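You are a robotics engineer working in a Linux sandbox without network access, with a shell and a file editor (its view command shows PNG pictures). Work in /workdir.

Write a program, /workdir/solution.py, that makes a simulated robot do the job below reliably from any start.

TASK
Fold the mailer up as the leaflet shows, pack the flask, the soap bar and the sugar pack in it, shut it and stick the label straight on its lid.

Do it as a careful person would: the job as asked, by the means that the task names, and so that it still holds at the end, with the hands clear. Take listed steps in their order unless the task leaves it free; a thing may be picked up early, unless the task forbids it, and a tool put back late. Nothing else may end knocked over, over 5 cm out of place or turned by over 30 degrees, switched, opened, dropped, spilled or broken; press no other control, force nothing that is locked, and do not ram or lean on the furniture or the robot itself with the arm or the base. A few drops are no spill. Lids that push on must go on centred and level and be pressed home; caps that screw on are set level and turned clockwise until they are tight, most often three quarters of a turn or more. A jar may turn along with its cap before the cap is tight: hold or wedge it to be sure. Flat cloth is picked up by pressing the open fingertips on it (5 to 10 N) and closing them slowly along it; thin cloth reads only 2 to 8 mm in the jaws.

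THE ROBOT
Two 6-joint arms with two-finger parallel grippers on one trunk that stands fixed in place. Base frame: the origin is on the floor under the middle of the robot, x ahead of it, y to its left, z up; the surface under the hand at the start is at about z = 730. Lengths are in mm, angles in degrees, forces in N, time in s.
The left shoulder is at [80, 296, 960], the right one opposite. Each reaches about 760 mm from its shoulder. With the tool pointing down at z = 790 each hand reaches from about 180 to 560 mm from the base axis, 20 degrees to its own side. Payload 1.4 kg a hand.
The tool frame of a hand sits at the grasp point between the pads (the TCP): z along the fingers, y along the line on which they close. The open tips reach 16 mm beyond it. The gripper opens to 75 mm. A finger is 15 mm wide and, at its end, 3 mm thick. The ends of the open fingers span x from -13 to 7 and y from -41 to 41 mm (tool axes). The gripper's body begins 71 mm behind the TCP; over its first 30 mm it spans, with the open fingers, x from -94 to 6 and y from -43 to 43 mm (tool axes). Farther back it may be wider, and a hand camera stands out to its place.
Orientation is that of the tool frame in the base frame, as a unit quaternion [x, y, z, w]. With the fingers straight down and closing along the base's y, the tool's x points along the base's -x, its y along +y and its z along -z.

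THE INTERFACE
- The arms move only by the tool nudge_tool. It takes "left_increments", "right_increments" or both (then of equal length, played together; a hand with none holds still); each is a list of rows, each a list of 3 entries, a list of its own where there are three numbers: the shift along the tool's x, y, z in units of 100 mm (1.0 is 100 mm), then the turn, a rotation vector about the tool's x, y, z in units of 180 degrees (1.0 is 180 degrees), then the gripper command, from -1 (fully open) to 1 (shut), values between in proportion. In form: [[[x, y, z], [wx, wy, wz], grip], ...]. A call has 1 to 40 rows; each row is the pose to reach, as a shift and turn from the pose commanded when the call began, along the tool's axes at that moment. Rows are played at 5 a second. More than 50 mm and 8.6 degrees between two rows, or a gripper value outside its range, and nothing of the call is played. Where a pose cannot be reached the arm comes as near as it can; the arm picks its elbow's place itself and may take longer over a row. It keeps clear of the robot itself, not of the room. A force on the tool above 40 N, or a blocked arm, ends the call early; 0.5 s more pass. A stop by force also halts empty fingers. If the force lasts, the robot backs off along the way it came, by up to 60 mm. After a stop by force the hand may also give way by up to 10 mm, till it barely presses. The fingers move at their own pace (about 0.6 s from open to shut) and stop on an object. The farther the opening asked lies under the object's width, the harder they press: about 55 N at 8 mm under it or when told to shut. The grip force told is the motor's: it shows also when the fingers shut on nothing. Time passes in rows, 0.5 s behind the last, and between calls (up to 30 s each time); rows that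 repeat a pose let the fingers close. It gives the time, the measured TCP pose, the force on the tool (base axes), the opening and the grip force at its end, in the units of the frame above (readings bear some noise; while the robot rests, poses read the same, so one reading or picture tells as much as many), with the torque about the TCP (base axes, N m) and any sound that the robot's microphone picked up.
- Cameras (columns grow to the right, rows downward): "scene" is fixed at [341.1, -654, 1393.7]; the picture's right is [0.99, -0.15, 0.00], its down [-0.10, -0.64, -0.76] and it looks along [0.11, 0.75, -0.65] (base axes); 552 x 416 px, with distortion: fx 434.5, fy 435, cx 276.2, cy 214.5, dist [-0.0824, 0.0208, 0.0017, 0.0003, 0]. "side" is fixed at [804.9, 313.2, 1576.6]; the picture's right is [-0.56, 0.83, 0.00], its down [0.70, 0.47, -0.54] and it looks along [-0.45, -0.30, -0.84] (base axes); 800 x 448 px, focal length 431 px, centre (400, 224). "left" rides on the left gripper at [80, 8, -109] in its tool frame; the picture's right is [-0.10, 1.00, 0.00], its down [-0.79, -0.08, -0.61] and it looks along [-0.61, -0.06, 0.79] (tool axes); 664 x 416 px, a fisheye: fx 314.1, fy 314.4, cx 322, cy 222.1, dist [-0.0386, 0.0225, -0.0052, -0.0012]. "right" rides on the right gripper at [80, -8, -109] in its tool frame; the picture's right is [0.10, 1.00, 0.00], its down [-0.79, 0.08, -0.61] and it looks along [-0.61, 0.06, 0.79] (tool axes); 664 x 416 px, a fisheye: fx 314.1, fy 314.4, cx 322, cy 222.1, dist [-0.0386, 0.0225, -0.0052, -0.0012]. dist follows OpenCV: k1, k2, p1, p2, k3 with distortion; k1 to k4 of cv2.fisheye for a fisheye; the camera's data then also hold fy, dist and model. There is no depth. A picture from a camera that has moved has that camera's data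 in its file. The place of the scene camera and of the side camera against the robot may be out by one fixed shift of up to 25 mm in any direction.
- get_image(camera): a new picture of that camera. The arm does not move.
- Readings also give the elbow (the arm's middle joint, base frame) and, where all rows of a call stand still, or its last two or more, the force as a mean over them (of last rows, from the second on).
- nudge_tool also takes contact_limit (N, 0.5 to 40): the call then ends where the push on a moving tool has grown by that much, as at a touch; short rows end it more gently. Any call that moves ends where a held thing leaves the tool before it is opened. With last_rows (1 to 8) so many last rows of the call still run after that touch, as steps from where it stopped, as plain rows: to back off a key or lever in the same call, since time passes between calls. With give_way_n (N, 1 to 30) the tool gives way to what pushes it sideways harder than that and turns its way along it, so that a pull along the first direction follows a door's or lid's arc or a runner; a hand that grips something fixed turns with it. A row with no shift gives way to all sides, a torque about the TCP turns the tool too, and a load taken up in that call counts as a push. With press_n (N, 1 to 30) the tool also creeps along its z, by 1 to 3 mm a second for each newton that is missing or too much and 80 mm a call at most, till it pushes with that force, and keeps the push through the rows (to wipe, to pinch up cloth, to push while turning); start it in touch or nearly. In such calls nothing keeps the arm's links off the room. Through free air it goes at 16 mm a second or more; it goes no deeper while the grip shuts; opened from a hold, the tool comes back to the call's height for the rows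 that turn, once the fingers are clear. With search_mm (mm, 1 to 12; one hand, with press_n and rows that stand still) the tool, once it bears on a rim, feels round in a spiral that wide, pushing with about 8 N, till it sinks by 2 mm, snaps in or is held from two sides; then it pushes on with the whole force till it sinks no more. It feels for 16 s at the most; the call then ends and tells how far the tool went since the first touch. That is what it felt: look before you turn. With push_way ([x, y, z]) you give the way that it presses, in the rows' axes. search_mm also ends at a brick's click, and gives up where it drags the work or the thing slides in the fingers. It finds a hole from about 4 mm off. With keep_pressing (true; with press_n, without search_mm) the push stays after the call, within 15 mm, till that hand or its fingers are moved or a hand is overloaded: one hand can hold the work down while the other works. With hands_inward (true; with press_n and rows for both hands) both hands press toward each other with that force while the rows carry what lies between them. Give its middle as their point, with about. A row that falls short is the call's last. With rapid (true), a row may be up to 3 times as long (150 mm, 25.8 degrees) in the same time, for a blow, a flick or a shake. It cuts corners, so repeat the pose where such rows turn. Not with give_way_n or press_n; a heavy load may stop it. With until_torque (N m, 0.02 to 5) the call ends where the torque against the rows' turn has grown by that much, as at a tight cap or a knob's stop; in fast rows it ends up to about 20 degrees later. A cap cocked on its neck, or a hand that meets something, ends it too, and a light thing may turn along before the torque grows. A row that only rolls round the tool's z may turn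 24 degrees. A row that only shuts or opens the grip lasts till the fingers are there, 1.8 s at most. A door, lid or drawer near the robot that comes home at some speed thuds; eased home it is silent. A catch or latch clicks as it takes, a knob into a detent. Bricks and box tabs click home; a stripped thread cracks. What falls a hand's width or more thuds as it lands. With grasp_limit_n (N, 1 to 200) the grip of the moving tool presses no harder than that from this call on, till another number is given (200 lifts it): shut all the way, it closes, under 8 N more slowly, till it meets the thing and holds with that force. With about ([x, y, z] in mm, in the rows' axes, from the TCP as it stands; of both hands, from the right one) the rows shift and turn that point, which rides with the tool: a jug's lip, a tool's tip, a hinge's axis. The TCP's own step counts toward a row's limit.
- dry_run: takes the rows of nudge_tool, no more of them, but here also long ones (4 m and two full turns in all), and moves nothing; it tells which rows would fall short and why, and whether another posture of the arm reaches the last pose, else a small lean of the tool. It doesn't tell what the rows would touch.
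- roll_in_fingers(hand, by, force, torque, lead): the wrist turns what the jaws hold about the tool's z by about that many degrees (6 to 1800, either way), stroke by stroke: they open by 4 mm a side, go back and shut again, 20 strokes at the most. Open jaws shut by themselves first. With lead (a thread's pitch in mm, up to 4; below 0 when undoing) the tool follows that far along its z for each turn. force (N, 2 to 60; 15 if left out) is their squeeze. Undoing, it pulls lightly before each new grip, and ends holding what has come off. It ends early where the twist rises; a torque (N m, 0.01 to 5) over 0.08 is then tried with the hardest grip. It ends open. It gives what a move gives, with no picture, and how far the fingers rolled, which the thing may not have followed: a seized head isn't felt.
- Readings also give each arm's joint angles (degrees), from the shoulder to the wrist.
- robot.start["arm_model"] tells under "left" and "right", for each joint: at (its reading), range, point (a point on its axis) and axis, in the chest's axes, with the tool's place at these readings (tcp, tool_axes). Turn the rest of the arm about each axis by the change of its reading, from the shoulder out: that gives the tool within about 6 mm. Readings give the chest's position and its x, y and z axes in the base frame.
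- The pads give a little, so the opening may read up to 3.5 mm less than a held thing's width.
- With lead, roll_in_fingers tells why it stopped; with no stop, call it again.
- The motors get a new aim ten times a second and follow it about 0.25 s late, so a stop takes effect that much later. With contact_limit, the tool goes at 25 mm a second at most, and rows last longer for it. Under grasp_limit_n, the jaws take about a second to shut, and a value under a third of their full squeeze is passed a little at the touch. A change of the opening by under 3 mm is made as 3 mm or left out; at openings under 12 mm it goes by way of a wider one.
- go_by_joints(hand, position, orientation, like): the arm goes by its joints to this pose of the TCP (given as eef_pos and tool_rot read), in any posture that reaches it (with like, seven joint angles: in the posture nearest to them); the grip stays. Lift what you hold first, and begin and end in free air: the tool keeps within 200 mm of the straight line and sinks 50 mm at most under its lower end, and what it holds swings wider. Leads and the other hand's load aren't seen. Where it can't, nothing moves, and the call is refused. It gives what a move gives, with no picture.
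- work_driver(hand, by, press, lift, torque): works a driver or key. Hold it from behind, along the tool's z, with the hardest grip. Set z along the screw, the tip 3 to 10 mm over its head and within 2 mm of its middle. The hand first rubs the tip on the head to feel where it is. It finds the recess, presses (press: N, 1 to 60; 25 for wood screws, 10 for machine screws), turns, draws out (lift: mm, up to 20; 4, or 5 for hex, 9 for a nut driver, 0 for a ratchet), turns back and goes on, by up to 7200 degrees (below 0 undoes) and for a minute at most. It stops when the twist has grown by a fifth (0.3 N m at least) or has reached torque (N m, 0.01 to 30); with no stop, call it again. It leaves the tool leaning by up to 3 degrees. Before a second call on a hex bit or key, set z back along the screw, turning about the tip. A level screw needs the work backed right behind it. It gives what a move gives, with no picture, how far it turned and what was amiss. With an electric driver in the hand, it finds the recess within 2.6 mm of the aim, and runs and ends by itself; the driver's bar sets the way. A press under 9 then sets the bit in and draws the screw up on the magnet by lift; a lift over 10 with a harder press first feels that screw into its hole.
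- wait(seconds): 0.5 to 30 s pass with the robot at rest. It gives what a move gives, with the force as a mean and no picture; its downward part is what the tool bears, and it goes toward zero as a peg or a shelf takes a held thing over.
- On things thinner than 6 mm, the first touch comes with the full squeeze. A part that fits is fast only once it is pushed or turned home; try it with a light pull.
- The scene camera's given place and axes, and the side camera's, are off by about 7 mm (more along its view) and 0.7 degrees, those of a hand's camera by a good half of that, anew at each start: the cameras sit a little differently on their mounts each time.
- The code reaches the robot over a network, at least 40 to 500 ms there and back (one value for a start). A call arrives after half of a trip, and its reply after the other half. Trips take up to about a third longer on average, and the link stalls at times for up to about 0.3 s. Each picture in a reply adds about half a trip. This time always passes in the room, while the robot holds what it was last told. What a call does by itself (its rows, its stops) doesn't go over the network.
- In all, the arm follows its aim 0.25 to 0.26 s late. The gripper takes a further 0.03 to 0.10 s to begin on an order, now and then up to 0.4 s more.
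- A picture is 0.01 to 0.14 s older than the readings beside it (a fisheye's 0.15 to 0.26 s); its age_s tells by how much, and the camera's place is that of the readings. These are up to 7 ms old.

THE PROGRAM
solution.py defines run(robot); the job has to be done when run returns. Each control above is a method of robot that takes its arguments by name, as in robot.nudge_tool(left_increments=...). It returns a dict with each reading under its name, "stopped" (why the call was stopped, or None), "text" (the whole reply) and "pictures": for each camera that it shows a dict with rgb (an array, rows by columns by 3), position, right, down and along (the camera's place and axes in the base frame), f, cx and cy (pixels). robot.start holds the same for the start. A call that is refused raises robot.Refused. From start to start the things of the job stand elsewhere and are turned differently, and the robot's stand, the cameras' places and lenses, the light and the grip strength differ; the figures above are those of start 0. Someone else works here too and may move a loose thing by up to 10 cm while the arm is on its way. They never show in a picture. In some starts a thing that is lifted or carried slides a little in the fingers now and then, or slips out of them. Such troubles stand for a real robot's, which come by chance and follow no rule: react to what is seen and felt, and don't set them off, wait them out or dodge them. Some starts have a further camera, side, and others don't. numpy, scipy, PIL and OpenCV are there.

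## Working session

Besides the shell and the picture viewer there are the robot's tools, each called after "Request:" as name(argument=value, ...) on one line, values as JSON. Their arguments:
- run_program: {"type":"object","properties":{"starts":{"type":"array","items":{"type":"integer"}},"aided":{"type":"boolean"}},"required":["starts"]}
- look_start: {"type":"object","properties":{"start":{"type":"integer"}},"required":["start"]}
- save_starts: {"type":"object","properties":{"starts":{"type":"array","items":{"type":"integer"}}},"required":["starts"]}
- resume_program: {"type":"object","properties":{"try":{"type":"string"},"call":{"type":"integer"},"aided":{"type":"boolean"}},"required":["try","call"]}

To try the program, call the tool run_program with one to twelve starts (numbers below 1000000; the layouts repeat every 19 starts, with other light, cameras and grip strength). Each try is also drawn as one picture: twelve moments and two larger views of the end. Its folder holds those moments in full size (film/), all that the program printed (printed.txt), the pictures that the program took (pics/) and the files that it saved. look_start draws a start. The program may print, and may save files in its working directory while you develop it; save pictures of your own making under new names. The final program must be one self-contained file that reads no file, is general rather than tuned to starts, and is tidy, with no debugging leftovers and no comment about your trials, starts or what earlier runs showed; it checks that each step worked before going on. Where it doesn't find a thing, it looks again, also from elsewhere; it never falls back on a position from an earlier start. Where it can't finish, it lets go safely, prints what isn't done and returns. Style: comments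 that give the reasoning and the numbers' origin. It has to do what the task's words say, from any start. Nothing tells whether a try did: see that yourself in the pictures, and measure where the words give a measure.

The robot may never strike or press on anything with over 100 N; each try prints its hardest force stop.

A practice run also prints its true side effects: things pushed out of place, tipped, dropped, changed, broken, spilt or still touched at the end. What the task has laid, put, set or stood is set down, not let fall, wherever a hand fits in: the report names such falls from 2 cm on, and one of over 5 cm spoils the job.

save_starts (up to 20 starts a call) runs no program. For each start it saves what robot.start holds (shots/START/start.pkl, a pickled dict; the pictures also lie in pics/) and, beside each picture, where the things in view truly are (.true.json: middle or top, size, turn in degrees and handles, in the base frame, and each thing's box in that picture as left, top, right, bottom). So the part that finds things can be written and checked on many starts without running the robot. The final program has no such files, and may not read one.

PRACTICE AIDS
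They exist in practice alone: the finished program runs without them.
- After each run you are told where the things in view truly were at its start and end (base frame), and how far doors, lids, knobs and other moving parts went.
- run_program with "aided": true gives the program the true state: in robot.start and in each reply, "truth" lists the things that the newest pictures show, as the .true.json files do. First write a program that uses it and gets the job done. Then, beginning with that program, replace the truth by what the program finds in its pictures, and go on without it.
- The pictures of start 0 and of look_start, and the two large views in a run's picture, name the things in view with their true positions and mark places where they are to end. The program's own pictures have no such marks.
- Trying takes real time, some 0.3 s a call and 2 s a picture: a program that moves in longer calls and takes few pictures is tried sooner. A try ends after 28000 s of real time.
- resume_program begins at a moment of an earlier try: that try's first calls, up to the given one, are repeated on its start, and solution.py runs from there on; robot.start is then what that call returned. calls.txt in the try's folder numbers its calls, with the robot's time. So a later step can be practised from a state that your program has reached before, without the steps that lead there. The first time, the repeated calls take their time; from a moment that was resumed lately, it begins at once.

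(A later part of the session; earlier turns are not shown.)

Request:
resume_program(try="007_start12", call=32, aided=true)

```text
start 12: the program ran to its end; ended at 183 s after 49 calls; force stops 0; side effects: none; picture: runs/033_start12/film.png
truly, at the start (base frame, mm): mailer middle [333.0, 29.0, 731.0], turned -96.0 degrees; flask middle [311.0, 352.0, 740.0], turned 73.0 degrees; mailer inside top [337.0, 28.0, 733.0], turned -96.0 degrees; soap bar middle [614.0, 364.0, 740.0], turned 105.0 degrees; sugar pack middle [465.0, 290.0, 740.0], turned -25.0 degrees; label middle [519.0, -341.0, 805.0], turned -88.0 degrees; mailer left inner wall middle [355.0, 231.0, 731.0], turned to 0.0 degrees (shut 90.0, open 0.0); mailer right front ear middle [231.0, -87.0, 731.0], turned to -0.0 degrees (shut 90.0, open 0.0); mailer right outer wall middle [318.0, -106.0, 731.0], turned to -0.0 degrees (shut 90.0, open 0.0); mailer front wall middle [243.0, 38.0, 731.0], turned to 0.0 degrees (shut 90.0, open 0.0); mailer left wall top middle [351.0, 197.0, 731.0], turned to 0.0 degrees (shut 90.0, open 0.0); mailer right wall top middle [315.0, -140.0, 731.0], turned to 0.0 degrees (shut 90.0, open 0.0); mailer right inner wall middle [311.0, -174.0, 731.0], turned to 0.0 degrees (shut 90.0, open 0.0); mailer left outer wall middle [347.0, 163.0, 731.0], turned to -0.0 degrees (shut 90.0, open 0.0); mailer right back ear middle [408.0, -106.0, 731.0], turned to 0.0 degrees (shut 90.0, open 0.0); mailer back wall middle [423.0, 19.0, 731.0], turned to -0.0 degrees (shut 90.0, open 0.0)
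truly, at the end (base frame, mm): mailer middle [353.0, 23.0, 732.0], turned -95.0 degrees; flask middle [311.0, 352.0, 740.0], turned 73.0 degrees; mailer inside top [357.0, 22.0, 733.0], turned -95.0 degrees; soap bar middle [614.0, 364.0, 740.0], turned 105.0 degrees; sugar pack middle [465.0, 290.0, 740.0], turned -25.0 degrees; label middle [519.0, -341.0, 805.0], turned -88.0 degrees; mailer front wall middle [263.0, 30.0, 734.0], turned to 4.1 degrees (shut 90.0, open 0.0); mailer left front ear middle [275.0, 156.0, 734.0], turned to 0.0 degrees (shut 90.0, open 0.0); mailer left outer wall middle [364.0, 157.0, 732.0], turned to 0.0 degrees (shut 90.0, open 0.0); mailer left wall top middle [367.0, 192.0, 732.0], turned to -0.0 degrees (shut 90.0, open 0.0); mailer right front ear middle [254.0, -96.0, 734.0], turned to 0.0 degrees (shut 90.0, open 0.0); mailer left inner wall middle [370.0, 226.0, 732.0], turned to -0.0 degrees (shut 90.0, open 0.0); mailer back wall middle [443.0, 15.0, 732.0], turned to -0.0 degrees (shut 90.0, open 0.0); mailer left back ear middle [453.0, 141.0, 732.0], turned to 0.5 degrees (shut 90.0, open 0.0); mailer right outer wall middle [342.0, -112.0, 732.0], turned to 0.0 degrees (shut 90.0, open 0.0); mailer right wall top middle [339.0, -147.0, 732.0], turned to -0.0 degrees (shut 90.0, open 0.0)
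truly, parts that move: mailer left inner wall turns from 90 (shut) to 0 (open) degrees: 0 at the start, 0 to 0 on the way, -0 at the end; mailer right front ear turns from 90 (shut) to 0 (open) degrees: -0 at the start, -0 to -0 on the way, 0 at the end; mailer right outer wall turns from 90 (shut) to 0 (open) degrees: -0 at the start, -0 to 0.1 on the way, 0 at the end; mailer front wall turns from 90 (shut) to 0 (open) degrees: 0 at the start, 0 to 20.6 on the way, 4.1 at the end; mailer left wall top turns from 90 (shut) to 0 (open) degrees: 0 at the start, 0 to 0 on the way, -0 at the end; mailer right wall top turns from 90 (shut) to 0 (open) degrees: 0 at the start, 0 to 0 on the way, -0 at the end; mailer right inner wall turns from 90 (shut) to 0 (open) degrees: 0 at the start, 0 to 0 on the way, 0 at the end; mailer left outer wall turns from 90 (shut) to 0 (open) degrees: -0 at the start, -0 to -0 on the way, 0 at the end
```

```bash
cd /workdir && cut -c1-600 runs/033_start12/log.txt
```

```text
[41] look left 345 434 12.7 [4.22 3.27 2.9  0.19 0.03 0.12] [368.2   23.55 -94.89]
[42] look scene 348 433 1.2 [-0.09  0.16 -0.3  -0.    0.    0.  ] [368.    23.94 -94.98]
[43] look left 341 434 1.3 [ 0.04  0.1  -0.    0.08  0.04  0.09] [367.95  23.89 -94.96]
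[43] M[353.0, 21.0, 732.0] -95.0 t0 
[43] MARK moved
[54] left back ear 4 8 (-66.4 8.4 z0.0 w74.9 f0.1 a0.0) (-62.6 1.9 z0.1 w64.6 f3.9 a0.2) (-63.2 1.1 z3.4 w64.3 f3.1 a3.3) (-63.1 1.0 z7.7 w64.3 f2.4 a7.9) (-55.4 -20.2 z8.2 w35.5 f0.1 a0.0) M[354.0, 22.0, 732.0] -95.0 t0 
[66] left back ear 10 16 (-66.8 8.1 z0.0 w74.9 f0.1 a0.0) (-64.6 4.2 z-0.8 w68.8 f9.7 a0.0) (-65.2 3.6 z1.0 w68.8 f10.0 a1.5) (-65.6 3.0 z6.0 w68.8 f8.8 a7.1) (-65.6 2.3 z10.4 w68.5 f7.3 a11.7) (-62.3 -9.5 z12.8 w53.8 f0.1 a0.5) M[354.0, 23.0, 732.0] -95.0 t0 lbe=0.5
[81] front wall 10 16 (-66.8 7.8 z-0.9 w74.6 f0.1 a0.0) (-65.3 -0.1 z-0.7 w65.3 f8.0 a0.1) (-65.4 -0.1 z2.9 w65.3 f7.7 a3.4) (-65.9 -1.1 z7.7 w65.0 f6.3 a7.9) (-63.5 -1.9 z12.0 w62.4 f9.0 a12.0) (-63.9 -2.9 z15.5 w62.4 f8.2 a15.1) (-64.6 -4.3 z18.3 w62.4 f6.9 a17.6) (-64.4 -5.2 z21.1 w62.1 f6.8 a20.6) (-60.9 -16.1 z19.4 w48.0 f0.0 a3.2) M[353.0, 23.0, 732.0] -95.0 t0 fw=4.1 lbe=0.5
[81] MARK end
```

```bash
cd /workdir && cat >> exp/common.py <<'EOF'
def prise(d, b, h, M, name, edge, out, xdir, grip, down, passes, back=71):
    A = b.arms[h]; out = np.array([*out, 0.]); edge = np.array([*edge, 0.]); R = axes([0, 0, -1], [*xdir, 0]); s = -np.sign(R[:, 1] @ out)
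    ax = np.cross(out, [0, 0, 1.])
    def T(a, o, Z=3): return hand_at(M, edge - out * back + [0, 0, Z], from_rotvec(ax * np.radians(a)) @ R, [0, s * o / 2, 16])
    def st():
        i, o = [where(b, h, M, [0, k * A.width / 2, 16]) for k in (s, -s)]
        return f"({(i - edge) @ out:.1f} {(o - edge) @ out:.1f} z{o[2]:.1f} w{A.width} f{A.squeeze} a{d.truth.get('mailer ' + name, {}).get('now')})"
    b.go(h, T(0, 75, 40), opening=75); b.picture(h); b.go(h, T(-2, 75, 15), T(-2, 75), speed=6)
    A.contact = [0, s * 37.5, 16]
    b.go(h, T(-3, 75), push=[0, 0, -down]); o = [st()]
    for tops in passes:
        b.go(h, T(-3, back), opening=0, grasp_limit_n=grip, hold=6); o.append(st())
        w = A.width if A.width > 40 else 68
        for a in tops:
            b.go(h, T(a, w), speed=6, hold=1); o.append(st())
            if A.width < w - 12: break
        b.go(h, T(a, 75), opening=75, hold=3); b.go(h, T(-3, 75), speed=6); d.say(name, grip, down, *o, d.angles()); o = []
    b.go(h, T(-3, 75), push=[0, 0, 0]); b.go(h, T(-3, 75, 60)); A.contact = TIP
EOF
cat > exp/p13.py <<'EOF'
def experiment(d):
    b = d.restore(); tr = b.tracker; M = tr.M; look = looker(d, b); L = b.arms['left']
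    prise(d, b, 'left', M, 'front wall', (-50, -123), (0, -1), (-1, 0), 18, 25, [(8, 16, 22, 28, 34)] * 2)
    d.mark('prised')
    RH = axes(lean(180, 35), [1, 0, 0])
    R = axes([0, 0, -1], [-1, 0, 0]); sgn = -np.sign(R[1, 1])
    def T(ln, Y, Z, o=75): return hand_at(M, [-70, Y, Z], rot('x', ln) @ rot('y', -30) @ R, [0, sgn * o / 2, 16])
    def st(tag, pic=False):
        if pic: b.picture('scene')
        d.say(tag, where(b, 'left', M, [0, sgn * L.width / 2, 16]), L.force, L.told - L.q, d.angles())
    b.go('left', T(8, -131, 60)); hold(b, 'right', M, (60, 25), RH, [pose([330, -300, 900], ori(60, 10))], opening=50)
    b.go('left', T(8, -131, 40), T(8, -131, 5), speed=8)
    def edge(t): c, s = cs(t); return T(8, -59 - 64 * c, max(64 * s - 13, 5))
    for t in (30, 50, 70, 90):
        b.go('left', edge(t - 10), edge(t), speed=8); st(t, t == 90)
    def face(t, o): c, s = cs(t); return T(0, -59 - 50 * c - 1.5 * s, 4.5 + 50 * s - 1.5 * c, o)
    b.go('left', *[face(t, 40) for t in range(100, 131, 10)], speed=8, opening=[40] * 4); st('130', 1)
    d.mark('130')
    for t in (145, 160, 170, 180):
        b.go('left', face(t, 40), speed=6, push=[0, 0, -(t - 100) / 10]); st(t, t == 180)
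    b.go('left', face(170, 40), push=[0, 0, 0])
    b.go('left', *[face(t, 40) for t in range(160, 69, -15)], speed=8); b.go('left', T(0, -85, 90, 40)); st('free', 1)
    d.wait(seconds=10); st('later'); d.mark('stand')
    for t in (70, 50, 25):
        b.go('left', T(0, -20, 90, 0), T(0, -20, 50, 0), opening=0)
        b.go('left', *[T(0, -59 - 50 * cs(u)[0] + 3, 7 + 50 * cs(u)[1], 0) for u in np.linspace(95, t, 5)], speed=8); st(('back', t))
        b.go('left', T(0, -40, 60, 0), T(0, -20, 90, 0), speed=10); st('free')
EOF
python3 tools/build.py p13 33 moved && python3 tools/mock.py | head -20
```

```text
resume 033_start12 call 43
call 46 [820, 831] {'plat left': -4}
call 50 [827, 831] {'plat left': -4}
call 54 [827, 831] {'plat left': -4}
mock ok, calls 45
```

Request:
resume_program(try="033_start12", call=43, aided=true)

```text
start 12: the program ran to its end; ended at 241 s after 51 calls; force stops 0; side effects: po box is still touched; picture: runs/034_start12/film.png
truly, at the start (base frame, mm): mailer middle [333.0, 29.0, 731.0], turned -96.0 degrees; flask middle [311.0, 352.0, 740.0], turned 73.0 degrees; mailer inside top [337.0, 28.0, 733.0], turned -96.0 degrees; soap bar middle [614.0, 364.0, 740.0], turned 105.0 degrees; sugar pack middle [465.0, 290.0, 740.0], turned -25.0 degrees; label middle [519.0, -341.0, 805.0], turned -88.0 degrees; mailer left inner wall middle [355.0, 231.0, 731.0], turned to 0.0 degrees (shut 90.0, open 0.0); mailer right front ear middle [231.0, -87.0, 731.0], turned to -0.0 degrees (shut 90.0, open 0.0); mailer right outer wall middle [318.0, -106.0, 731.0], turned to -0.0 degrees (shut 90.0, open 0.0); mailer front wall middle [243.0, 38.0, 731.0], turned to 0.0 degrees (shut 90.0, open 0.0); mailer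 left wall top middle [351.0, 197.0, 731.0], turned to 0.0 degrees (shut 90.0, open 0.0); mailer right wall top middle [315.0, -140.0, 731.0], turned to 0.0 degrees (shut 90.0, open 0.0); mailer right inner wall middle [311.0, -174.0, 731.0], turned to 0.0 degrees (shut 90.0, open 0.0); mailer left outer wall middle [347.0, 163.0, 731.0], turned to -0.0 degrees (shut 90.0, open 0.0); mailer right back ear middle [408.0, -106.0, 731.0], turned to 0.0 degrees (shut 90.0, open 0.0); mailer back wall middle [423.0, 19.0, 731.0], turned to -0.0 degrees (shut 90.0, open 0.0)
truly, at the end (base frame, mm): mailer middle [352.0, 21.0, 731.0], turned -95.0 degrees; flask middle [311.0, 352.0, 740.0], turned 73.0 degrees; mailer inside top [356.0, 21.0, 733.0], turned -95.0 degrees; soap bar middle [614.0, 364.0, 740.0], turned 105.0 degrees; sugar pack middle [465.0, 290.0, 740.0], turned -25.0 degrees; label middle [519.0, -341.0, 805.0], turned -88.0 degrees; mailer right outer wall middle [341.0, -114.0, 732.0], turned to 0.2 degrees (shut 90.0, open 0.0); mailer right back ear middle [430.0, -112.0, 732.0], turned to 0.0 degrees (shut 90.0, open 0.0); mailer back wall middle [442.0, 13.0, 731.0], turned to 0.0 degrees (shut 90.0, open 0.0); mailer right wall top middle [338.0, -148.0, 732.0], turned to -0.0 degrees (shut 90.0, open 0.0); mailer left outer wall middle [363.0, 155.0, 732.0], turned to 0.0 degrees (shut 90.0, open 0.0); mailer left front ear middle [275.0, 154.0, 741.0], turned to 0.0 degrees (shut 90.0, open 0.0); mailer right front ear middle [254.0, -97.0, 741.0], turned to 0.0 degrees (shut 90.0, open 0.0); mailer right inner wall middle [335.0, -182.0, 732.0], turned to -0.0 degrees (shut 90.0, open 0.0); mailer front wall middle [264.0, 28.0, 741.0],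 turned to 18.5 degrees (shut 90.0, open 0.0); mailer left wall top middle [366.0, 190.0, 732.0], turned to -0.0 degrees (shut 90.0, open 0.0)
truly, parts that move: mailer left inner wall turns from 90 (shut) to 0 (open) degrees: 0 at the start, 0 to 0 on the way, -0 at the end; mailer right front ear turns from 90 (shut) to 0 (open) degrees: -0 at the start, -0 to -0 on the way, 0 at the end; mailer right outer wall turns from 90 (shut) to 0 (open) degrees: -0 at the start, -0 to 0.2 on the way, 0.2 at the end; mailer front wall turns from 90 (shut) to 0 (open) degrees: 0 at the start, 0 to 43.3 on the way, 18.5 at the end; mailer left wall top turns from 90 (shut) to 0 (open) degrees: 0 at the start, 0 to 0 on the way, -0 at the end; mailer right wall top turns from 90 (shut) to 0 (open) degrees: 0 at the start, 0 to 0 on the way, -0 at the end; mailer right inner wall turns from 90 (shut) to 0 (open) degrees: 0 at the start, 0 to 0 on the way, -0 at the end; mailer left outer wall turns from 90 (shut) to 0 (open) degrees: -0 at the start, -0 to -0 on the way, 0 at the end
```

```bash
cd /workdir && cut -c1-500 runs/034_start12/log.txt
```

```text
[53] front wall 18 25 (-66.9 7.7 z-1.9 w74.6 f0.0 a0.0) (-66.0 2.8 z-1.3 w68.8 f15.8 a0.0) (-68.5 -0.7 z11.7 w68.5 f15.5 a11.7) (-68.8 -3.6 z20.6 w67.8 f16.2 a20.7) (-63.1 -12.5 z23.2 w55.0 f0.2 a7.5) M[352.0, 20.0, 732.0] -95.0 t0 fw=6.7
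[61] front wall 18 25 (-58.9 0.9 z0.3 w59.8 f15.7 a6.4) (-60.5 -1.6 z12.2 w59.8 f15.0 a17.3) (-61.7 -4.9 z20.6 w59.8 f15.4 a25.7) (-62.0 -8.0 z26.0 w59.2 f14.9 a31.9) (-62.4 -11.1 z31.3 w59.2 f14.2 a37.7) (-63.2 -15.0 z35.8 w59.2 f15.4 a43.3) M[351.0, 20.0, 732.0] -95.0 t0 fw=13.6
[63] MARK prised
[69] 30 [ -68.1 -117.6   18.8] [-2.7 -0.9 -4.3] [-1.02 -1.49 -1.1   0.54 -0.92 -1.42] M[352.0, 21.0, 731.0] -95.0 t0 fw=20.7
[70] 50 [ -67.9 -105.5   37.5] [-1.4 -0.5 -3.3] [-0.63 -1.28 -0.99 -0.3   0.24 -0.94] M[352.0, 21.0, 731.0] -95.0 t0 fw=18.5
[71] 70 [-68.4 -82.3  44.9] [-6.4  1.8  1.4] [-0.64  0.86 -1.39  1.48 -0.73 -0.97] M[352.0, 21.0, 731.0] -95.0 t0 fw=18.5
[73] 90 [-70.4 -59.9  49.5] [-6.3  1.   1.3] [-0.44  0.98 -1.1   0.69 -0.86 -0.72] M[352.0, 21.0, 731.0] -95.0 t0 fw=18.5
[75] 130 [-69.1 -27.5  41.8] [-6.6  0.3  1.1] [-0.53  0.8  -0.95  0.09 -0.78 -0.61] M[352.0, 21.0, 731.0] -95.0 t0 fw=18.5
[75] MARK 130
[76] 145 [-73.5 -29.2  24.2] [-5.7  1.1  2.4] [-0.53  1.03 -1.14 -0.33  0.34 -0.96] M[352.0, 21.0, 731.0] -95.0 t0 fw=18.5
[77] 160 [-76.1 -28.    9.9] [-6.5  0.8  2.3] [-0.46  1.12 -1.18 -0.74  0.67 -0.65] M[352.0, 21.0, 731.0] -95.0 t0 fw=18.5
[78] 170 [-75.7 -24.4   6.7] [-8.2  0.8  8.6] [-0.54  2.45 -1.03 -0.73  0.98 -0.78] M[352.0, 21.0, 731.0] -95.0 t0 fw=18.5
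[80] 180 [-76.2 -23.6   6.3] [-9.   4.5 16.8] [-0.2   4.01 -0.26 -2.27  1.59 -0.51] M[352.0, 21.0, 731.0] -95.0 t0 fw=18.5
[84] free [-67.7 -81.4  93.6] [ 0.1  1.2 -3.2] [ 0.19 -0.9  -0.92  1.09  0.59  0.31] M[352.0, 21.0, 731.0] -95.0 t0 fw=18.5
[85] later [-67.7 -81.4  93.6] [ 0.1  1.2 -3.2] [ 0.19 -0.9  -0.92  1.09  0.59  0.31] M[352.0, 21.0, 731.0] -95.0 t0 fw=18.5
[85] MARK stand
[87] ('back', 70) [-69.5 -73.5  55.3] [ 6.4 -0.4 -2. ] [ 0.24 -1.29  0.89 -1.02  0.67  0.52] M[352.0, 21.0, 731.0] -95.0 t0 fw=18.5
[88] free [-70.9 -20.4  91.6] [-1.6 -1.  -4. ] [-0.39 -1.12 -1.25  0.59 -0.63 -0.7 ] M[352.0, 21.0, 731.0] -95.0 t0 fw=18.5
[90] ('back', 50) [-70.2 -86.9  47.5] [ 5.7 -0.8 -1.5] [ 0.58 -1.23  1.07 -1.25  0.84  0.87] M[352.0, 21.0, 731.0] -95.0 t0 fw=18.5
[91] free [-69.8 -21.   92.4] [-2.6 -0.7 -4. ] [-0.59 -0.92 -1.35  0.69 -1.02 -0.9 ] M[352.0, 21.0, 731.0] -95.0 t0 fw=18.5
[93] ('back', 25) [ -72.9 -103.4   24.6] [1.5 1.2 3.2] [ 0.76  0.58  0.7  -0.85  0.9   0.96] M[352.0, 21.0, 731.0] -95.0 t0 fw=18.5
[94] free [-68.6 -20.   91.2] [-1.  -0.3 -4. ] [-0.79 -1.32 -1.05  0.79 -1.22 -1.  ] M[352.0, 21.0, 731.0] -95.0 t0 fw=18.5
[94] MARK end
```

```bash
cd /workdir && python3 - <<'EOF'
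s=open('exp/p13.py').read()
s=s.replace("    prise(d, b, 'left', M, 'front wall', (-50, -123), (0, -1), (-1, 0), 18, 25, [(8, 16, 22, 28, 34)] * 2)\n    d.mark('prised')\n","")
s=s.replace("return T(8, -59 - 64 * c, max(64 * s - 13, 5))","return T(8, -59 - 51 * c, max(51 * s - 8 * c, 5))").replace("for t in (30, 50, 70, 90):","for t in (20, 30, 50, 70, 90):")
open('exp/p13.py','w').write(s)
EOF
python3 tools/build.py p13 34 prised && python3 tools/mock.py | head -20
```

```text
resume 034_start12 call 63
mock ok, calls 32
```

Request:
resume_program(try="034_start12", call=63, aided=true)

```text
start 12: the program ran to its end; ended at 242 s after 32 calls; force stops 0; side effects: po box is still touched; picture: runs/035_start12/film.png
truly, at the start (base frame, mm): mailer middle [333.0, 29.0, 731.0], turned -96.0 degrees; flask middle [311.0, 352.0, 740.0], turned 73.0 degrees; mailer inside top [337.0, 28.0, 733.0], turned -96.0 degrees; soap bar middle [614.0, 364.0, 740.0], turned 105.0 degrees; sugar pack middle [465.0, 290.0, 740.0], turned -25.0 degrees; label middle [519.0, -341.0, 805.0], turned -88.0 degrees; mailer left inner wall middle [355.0, 231.0, 731.0], turned to 0.0 degrees (shut 90.0, open 0.0); mailer right front ear middle [231.0, -87.0, 731.0], turned to -0.0 degrees (shut 90.0, open 0.0); mailer right outer wall middle [318.0, -106.0, 731.0], turned to -0.0 degrees (shut 90.0, open 0.0); mailer front wall middle [243.0, 38.0, 731.0], turned to 0.0 degrees (shut 90.0, open 0.0); mailer left wall top middle [351.0, 197.0, 731.0], turned to 0.0 degrees (shut 90.0, open 0.0); mailer right wall top middle [315.0, -140.0, 731.0], turned to 0.0 degrees (shut 90.0, open 0.0); mailer right inner wall middle [311.0, -174.0, 731.0],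 turned to 0.0 degrees (shut 90.0, open 0.0); mailer left outer wall middle [347.0, 163.0, 731.0], turned to -0.0 degrees (shut 90.0, open 0.0); mailer right back ear middle [408.0, -106.0, 731.0], turned to 0.0 degrees (shut 90.0, open 0.0); mailer back wall middle [423.0, 19.0, 731.0], turned to -0.0 degrees (shut 90.0, open 0.0)
truly, at the end (base frame, mm): mailer middle [356.0, 23.0, 731.0], turned -97.0 degrees; flask middle [311.0, 352.0, 740.0], turned 73.0 degrees; mailer inside top [360.0, 22.0, 733.0], turned -97.0 degrees; soap bar middle [614.0, 364.0, 740.0], turned 105.0 degrees; sugar pack middle [465.0, 290.0, 740.0], turned -25.0 degrees; label middle [519.0, -341.0, 805.0], turned -88.0 degrees; mailer right outer wall middle [340.0, -111.0, 732.0], turned to 0.2 degrees (shut 90.0, open 0.0); mailer right back ear middle [430.0, -113.0, 732.0], turned to 0.0 degrees (shut 90.0, open 0.0); mailer back wall middle [446.0, 12.0, 731.0], turned to 0.0 degrees (shut 90.0, open 0.0); mailer right wall top middle [336.0, -146.0, 732.0], turned to -0.0 degrees (shut 90.0, open 0.0); mailer left outer wall middle [373.0, 157.0, 732.0], turned to 0.0 degrees (shut 90.0, open 0.0); mailer left front ear middle [285.0, 159.0, 741.0], turned to 0.0 degrees (shut 90.0, open 0.0); mailer right front ear middle [254.0, -92.0, 741.0], turned to 0.0 degrees (shut 90.0, open 0.0); mailer front wall middle [268.0, 34.0, 741.0], turned to 18.0 degrees (shut 90.0, open 0.0); mailer right inner wall middle [332.0, -180.0, 732.0], turned to -0.0 degrees (shut 90.0, open 0.0); mailer left wall top middle [377.0, 191.0, 732.0], turned to -0.0 degrees (shut 90.0, open 0.0)
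truly, parts that move: mailer left inner wall turns from 90 (shut) to 0 (open) degrees: 0 at the start, 0 to 0 on the way, -0 at the end; mailer right front ear turns from 90 (shut) to 0 (open) degrees: -0 at the start, -0 to -0 on the way, 0 at the end; mailer right outer wall turns from 90 (shut) to 0 (open) degrees: -0 at the start, -0 to 0.2 on the way, 0.2 at the end; mailer front wall turns from 90 (shut) to 0 (open) degrees: 0 at the start, 0 to 43.3 on the way, 18 at the end; mailer left wall top turns from 90 (shut) to 0 (open) degrees: 0 at the start, 0 to 0 on the way, -0 at the end; mailer right wall top turns from 90 (shut) to 0 (open) degrees: 0 at the start, 0 to 0 on the way, -0 at the end; mailer right inner wall turns from 90 (shut) to 0 (open) degrees: 0 at the start, 0 to 0 on the way, -0 at the end; mailer left outer wall turns from 90 (shut) to 0 (open) degrees: -0 at the start, -0 to -0 on the way, 0 at the end
```

```bash
cd /workdir && cut -c1-500 runs/035_start12/log.txt
```

```text
[69] 20 [ -67.2 -117.1   10.3] [-4.6 -2.  -4.3] [-0.91 -1.45 -1.4  -0.21  0.9  -1.61] M[352.0, 21.0, 731.0] -95.0 t0 fw=17.4
[70] 30 [ -67.5 -115.2   16.6] [-1.8 -1.6 -4.9] [-1.01 -1.64 -1.89  0.53  0.66 -1.51] M[352.0, 21.0, 731.0] -95.0 t0 fw=23.4
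[71] 50 [ -71.8 -110.5   29.7] [-4.5 -1.5 -6. ] [-0.84 -1.89 -1.85 -1.32  0.94 -1.25] M[353.0, 21.0, 731.0] -95.0 t0 fw=30.8
[72] 70 [ -74.7 -103.5   38.2] [-10.    1.6   0.6] [-0.92  0.51 -2.08 -2.74  0.87 -1.36] M[356.0, 22.0, 731.0] -97.0 t0 fw=34.4
[74] 90 [-69.9 -59.5  48.7] [-4.7  1.4  0.9] [-0.14  0.58 -0.9   0.89 -0.1  -0.42] M[356.0, 23.0, 731.0] -97.0 t0 fw=18.0
[76] 130 [-69.5 -23.9  43.7] [-3.5  0.4  0.4] [-0.33  0.9  -0.55 -0.01 -0.88 -0.31] M[356.0, 23.0, 731.0] -97.0 t0 fw=18.0
[76] MARK 130
[77] 145 [-75.3 -28.4  25.1] [-5.6  0.7  1. ] [-0.38  1.23 -1.14 -0.73  0.46 -0.56] M[356.0, 23.0, 731.0] -97.0 t0 fw=18.0
[78] 160 [-77.1 -26.6  10.1] [-6.4  1.8  2. ] [-0.26  1.22 -1.28 -0.54  0.67 -0.48] M[356.0, 23.0, 731.0] -97.0 t0 fw=18.0
[79] 170 [-77.2 -25.1   6.8] [-8.7  2.7  8.4] [-0.44  2.25 -0.63 -1.63  1.08 -0.48] M[356.0, 23.0, 731.0] -97.0 t0 fw=18.0
[81] 180 [-77.  -24.2   6.7] [-8.9  3.3 15. ] [-0.24  3.81  0.24 -3.27  1.59  0.18] M[356.0, 23.0, 731.0] -97.0 t0 fw=18.0
[85] free [-69.5 -80.5  92.4] [-0.2  0.5 -4.1] [ 0.59 -1.3  -0.72  0.89  0.69  0.61] M[356.0, 23.0, 731.0] -97.0 t0 fw=18.0
[86] later [-69.5 -80.5  92.4] [-0.2  0.5 -4.1] [ 0.59 -1.3  -0.72  0.89  0.69  0.61] M[356.0, 23.0, 731.0] -97.0 t0 fw=18.0
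[86] MARK stand
[88] ('back', 70) [-70.1 -73.3  56.4] [ 6.3 -1.4 -2.3] [ 0.34 -0.99  0.79 -1.12  0.67  0.72] M[356.0, 23.0, 731.0] -97.0 t0 fw=18.0
[89] free [-70.4 -18.4  91.3] [-0.5 -0.8 -3.5] [-0.39 -1.52 -0.75  0.49 -0.73 -0.6 ] M[356.0, 23.0, 731.0] -97.0 t0 fw=18.0
[91] ('back', 50) [-70.  -86.6  47.2] [ 5.2 -0.3 -2.5] [ 0.58 -1.43  1.27 -1.35  0.84  0.77] M[356.0, 23.0, 731.0] -97.0 t0 fw=18.0
[92] free [-69.3 -19.   92.1] [-0.7 -0.2 -4.1] [-0.59 -1.32 -0.85  0.59 -1.12 -0.9 ] M[356.0, 23.0, 731.0] -97.0 t0 fw=18.0
[94] ('back', 25) [ -69.2 -103.9   26.1] [2.5 1.5 2.8] [-0.04  0.78  0.9  -0.75  0.6  -0.04] M[356.0, 23.0, 731.0] -97.0 t0 fw=18.0
[95] free [-70.  -19.9  90.5] [-1.2 -0.4 -4.2] [-0.49 -1.52 -0.95  0.59 -1.02 -0.9 ] M[356.0, 23.0, 731.0] -97.0 t0 fw=18.0
[95] MARK end
```

```bash
cd /workdir && cat > /tmp/a.py <<'EOF'
import sys,re; sys.path.insert(0,'/workdir/tools')
from lib import *
b=bot_from(24,'end'); a=b.arms['left']; M=b.tracker.M
for i,(n,k,r,ex) in enumerate(log(24)):
    if n=='nudge_tool' and 'left_increments' in k:
        q=np.array(r['left_joint angles'])[Arm.USED]; t={x['name']:x for x in r['truth']}
        T,p,ax=a.chain(q)
        print(i,t.get('mailer left outer wall',{}).get('now'),t['mailer']['tilt'],r['left_grip_width'],'lag',ex['left']['told']-q,'F',np.array(r['left_force'])@M[:3,:3],'M',np.array(r['left_moment'])@M[:3,:3])
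EOF
python3 /tmp/a.py
```

```text
Traceback (most recent call last):
  File "/tmp/a.py", line 3, in <module>
    b=bot_from(24,'end'); a=b.arms['left']; M=b.tracker.M
  File "/workdir/tools/lib.py", line 21, in bot_from
    b=build(pickle.load(open(glob.glob(f'/workdir/runs/{run:03d}_*/mark_{mark}.pkl')[0],'rb'))[1]); b.tracker.arms=b.arms; return b
                             ~~~~~~~~~~~~~~~~~~~~~~~~~~~~~~~~~~~~~~~~~~~~~~~~~~~~~~~^^^
IndexError: list index out of range
```

```bash
cd /workdir && ls runs/024*/ runs/023*/ | head -30; sed -i "s/bot_from(24,'end')/bot_from(22,'free')/" /tmp/a.py; python3 /tmp/a.py
```

```text
runs/023_start12/:
calls.txt
film
film.png
log.pkl
log.txt
mark_pinched.pkl
pics
printed.txt
solution.py

runs/024_start12/:
calls.txt
film
film.png
log.pkl
log.txt
pics
printed.txt
solution.py
1 0.0 0 74.9 lag [ 0.21  1.16  1.05 -1.33 -1.23  0.5 ] F [-1.   -0.01  3.1 ] M [-0.06  0.06 -0.11]
2 0.0 0 74.9 lag [ 0.29  1.45  0.69 -1.29 -1.35  0.54] F [-1.77 -0.39  2.2 ] M [-0.09  0.06 -0.06]
3 0.0 0 74.9 lag [ 0.64 -1.38  1.12 -1.3  -1.31  0.83] F [-5.78  4.21 -2.1 ] M [-0.04  0.19 -0.11]
5 6.2 0 74.9 lag [ 0.55 -1.85  0.59 -0.26 -1.74  0.87] F [-5.37  5.06 -3.6 ] M [-0.05  0.12 -0.07]
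7 12.1 0 74.9 lag [ 0.7  -1.98  0.54 -0.76 -2.14  1.04] F [-4.88  6.12 -3.8 ] M [-0.01  0.05 -0.04]
10 33.5 0 74.9 lag [ 0.83 -2.12  0.55 -0.56 -0.58  1.3 ] F [-4.17  5.09 -3.  ] M [ 0.04 -0.06 -0.04]
12 37.4 0 14.1 lag [-0.3   1.39 -1.3   0.83 -0.84 -0.8 ] F [ 1.48 -6.28  2.8 ] M [0.02 0.04 0.06]
13 38.3 0 2.6 lag [-0.06  0.87 -0.78  0.07 -1.41 -0.15] F [ 2.35 -5.98  2.8 ] M [0.05 0.12 0.1 ]
16 44.1 0 2.6 lag [ 0.45 -1.4   0.52 -0.53  0.06  0.88] F [-2.64  5.85 -3.3 ] M [-0.07 -0.1  -0.1 ]
19 22.5 0 74.9 lag [ 0.09  1.1  -0.98  0.47 -1.2   0.68] F [ 1.37 -6.19  2.  ] M [ 0.11  0.13 -0.07]
20 20.7 0 74.9 lag [-0.01  1.33 -0.99  0.88  0.37 -0.43] F [ 5.62 -5.53  3.1 ] M [0.06 0.05 0.02]
23 38.9 0 74.9 lag [ 0.53 -1.52  0.44 -0.96  0.22  0.99] F [-2.03  5.82 -2.5 ] M [-0.01 -0.09 -0.05]
24 38.5 0 14.1 lag [-0.2   0.99 -0.8   0.13 -0.14 -0.3 ] F [ 2.31 -5.59  2.4 ] M [-0.    0.01  0.07]
25 38.6 0 2.6 lag [-0.06  0.97 -0.63 -1.13 -1.51 -0.25] F [ 0.57 -6.27  3.6 ] M [-0.05  0.08 -0.1 ]
28 63.2 0 2.6 lag [ 0.83 -1.44 -1.39  1.01  0.82  1.17] F [-1.62 -0.88 -5.  ] M [ 0.08 -0.14 -0.12]
31 41.7 0 74.9 lag [ 0.53  1.   -1.09  0.31  0.05  0.87] F [-1.28 -4.96  0.1 ] M [ 0.09 -0.07 -0.05]
32 30.9 0 74.9 lag [-0.01  1.03 -0.3   0.79 -1.17 -0.43] F [ 5.24 -5.77  2.7 ] M [-0.02  0.13 -0.04]
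35 41.2 0 74.9 lag [ 0.53 -1.62  0.44 -0.55  0.92  0.69] F [-3.62  5.65 -3.3 ] M [ 0.02 -0.13 -0.  ]
36 42.3 0 13.8 lag [-0.4   1.39 -1.1   0.53  0.36 -0.6 ] F [ 2.54 -5.86  2.6 ] M [ 0.06 -0.08  0.06]
37 39.7 0 2.6 lag [-0.26  1.37 -1.08 -0.48 -1.51 -0.65] F [ 1.51 -7.48  3.8 ] M [0.13 0.13 0.17]
40 88.6 0 2.6 lag [ 0.45  1.39 -1.08  0.59  0.47  1.05] F [-4.47 -7.12  1.3 ] M [ 0.21 -0.13 -0.08]
43 66.3 0 74.9 lag [ 0.1   1.15 -0.25 -0.71 -0.89  0.65] F [-1.64 -1.58  1.8 ] M [-0.07  0.06 -0.07]
44 45.2 0 74.9 lag [-0.28  0.93 -0.77  0.76 -1.06 -0.67] F [ 3.22 -7.5  -0.8 ] M [0.02 0.1  0.01]
47 45.7 0 74.9 lag [ 0.31 -1.75  0.67 -0.29 -1.24  0.39] F [-2.23  5.8  -1.7 ] M [-0.01  0.11 -0.02]
48 47.3 0 14.4 lag [-0.34  1.32 -1.21  0.53  0.3  -0.67] F [ 2.21 -5.6   3.6 ] M [-0.04 -0.04  0.03]
49 44.6 0 2.6 lag [-0.16  1.2  -1.18  0.13 -1.01 -0.34] F [ 1.04 -5.02  2.5 ] M [ 0.06 -0.01  0.04]
54 127.0 0 2.6 lag [ 0.07  2.29 -1.56  1.23  1.38  1.14] F [-7.   -5.98  2.7 ] M [-0.13 -0.2   0.02]
57 104.6 0 74.6 lag [-0.43  1.49 -1.16  0.63  0.88  0.54] F [-3.9  -5.85  1.5 ] M [-0.04 -0.1  -0.  ]
58 67.9 0 74.6 lag [-0.4  -1.27  0.59  0.95 -0.79 -0.8 ] F [3.12 6.57 0.8 ] M [0.08 0.05 0.04]
```

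```bash
cd /workdir && cat > exp/p14.py <<'EOF'
def experiment(d):
    b = d.restore(); tr = b.tracker; M = tr.M; look = looker(d, b); L = b.arms['left']
    R = axes([0, 0, -1], [-1, 0, 0]); sgn = -np.sign(R[1, 1])
    def P(a, o, Z=3): return hand_at(M, [-50, -53, Z], rot('x', -a) @ R, [0, -sgn * o / 2, 16])
    def s2(tag): d.say(tag, L.width, L.squeeze, where(b, 'left', M, [0, -sgn * L.width / 2, 16]), where(b, 'left', M, [0, sgn * L.width / 2, 16]), d.angles())
    b.go('left', P(0, 75, 40), P(0, 75, 10), opening=75); b.go('left', P(0, 75), speed=4); L.contact = [0, -sgn * 37.5, 16]
    b.go('left', P(0, 75), push=[0, 0, -20]); s2('down')
    b.go('left', P(0, 68), opening=0, grasp_limit_n=12, hold=6); s2('shut')
    for a in (10, 20, 30, 40):
        b.go('left', P(a, L.width), speed=6); s2(a)
    b.go('left', P(40, 75), opening=[75]); b.go('left', P(0, 75), speed=6); s2('open')
    for o in (62, 54, 46, 38, 28, 18, 3):
        L.contact = [0, -sgn * o / 2, 16]; b.go('left', P(0, o), opening=[o], speed=5, hold=3, grasp_limit_n=25); s2(o)
    b.go('left', P(0, 3), opening=0, push=[0, 0, -6]); d.mark('pinched')
    for a in (15, 30, 40):
        b.go('left', P(a, 3), speed=6); s2(a); d.say(L.force, b.reply['left_moment'], L.told - L.q)
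    b.go('left', P(0, 3), push=[0, 0, 0]); b.go('left', P(0, 3), opening=50); b.go('left', P(0, 3, 90)); s2('free'); L.contact = TIP; d.mark('up')
    RH = axes(lean(180, 35), [1, 0, 0])
    def T(ln, Y, Z, o=40): return hand_at(M, [-70, Y, Z], rot('x', ln) @ rot('y', -30) @ R, [0, sgn * o / 2, 16])
    def st(tag, pic=False):
        if pic: b.picture('scene')
        d.say(tag, where(b, 'left', M, [0, sgn * L.width / 2, 16]), L.force, L.told - L.q, d.angles())
    b.go('left', T(0, -100, 90), opening=40); hold(b, 'right', M, (60, 25), RH, [pose([330, -300, 900], ori(60, 10))], opening=50)
    def face(t): c, s = cs(t); return T(0, -59 - 48 * c - 1.5 * s, 4.5 + 48 * s - 1.5 * c)
    b.go('left', face(50), face(70), face(90), speed=8); st(90)
    b.go('left', face(110), face(130), speed=8); st('130', 1)
    for t in (145, 160, 170, 180):
        b.go('left', face(t), speed=6, push=[0, 0, -(t - 100) / 10]); st(t, t == 180)
    b.go('left', face(170), push=[0, 0, 0])
    b.go('left', *[face(t) for t in range(160, 69, -15)], speed=8); b.go('left', T(0, -85, 90)); st('free', 1)
    d.wait(seconds=10); st('later'); d.mark('stand')
    for t in (70, 50, 25):
        b.go('left', T(0, -20, 90, 0), T(0, -20, 50, 0), opening=0)
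        b.go('left', *[T(0, -59 - 50 * cs(u)[0] + 3, 7 + 50 * cs(u)[1], 0) for u in np.linspace(95, t, 5)], speed=8); st(('back', t))
        b.go('left', T(0, -40, 60, 0), T(0, -20, 90, 0), speed=10); st('free')
EOF
python3 tools/build.py p14 34 prised && python3 tools/mock.py | head -20
```

```text
resume 034_start12 call 63
    b.go('left', P(a, L.width), speed=6); s2(a)
  File "solution.py", line 690, in go
    return self.move({hand: path}, {} if opening is None else {hand: opening},
                     {} if push is None else {hand: push}, **options)
  File "solution.py", line 673, in move
    raise Failure(f'the {hand} hand cannot reach {T[:3, 3].round()} {q.round()}')
sol.Failure: the left hand cannot reach [329.  77. 746.] [ 38.  71.  57.  86.  72. -63.]
```

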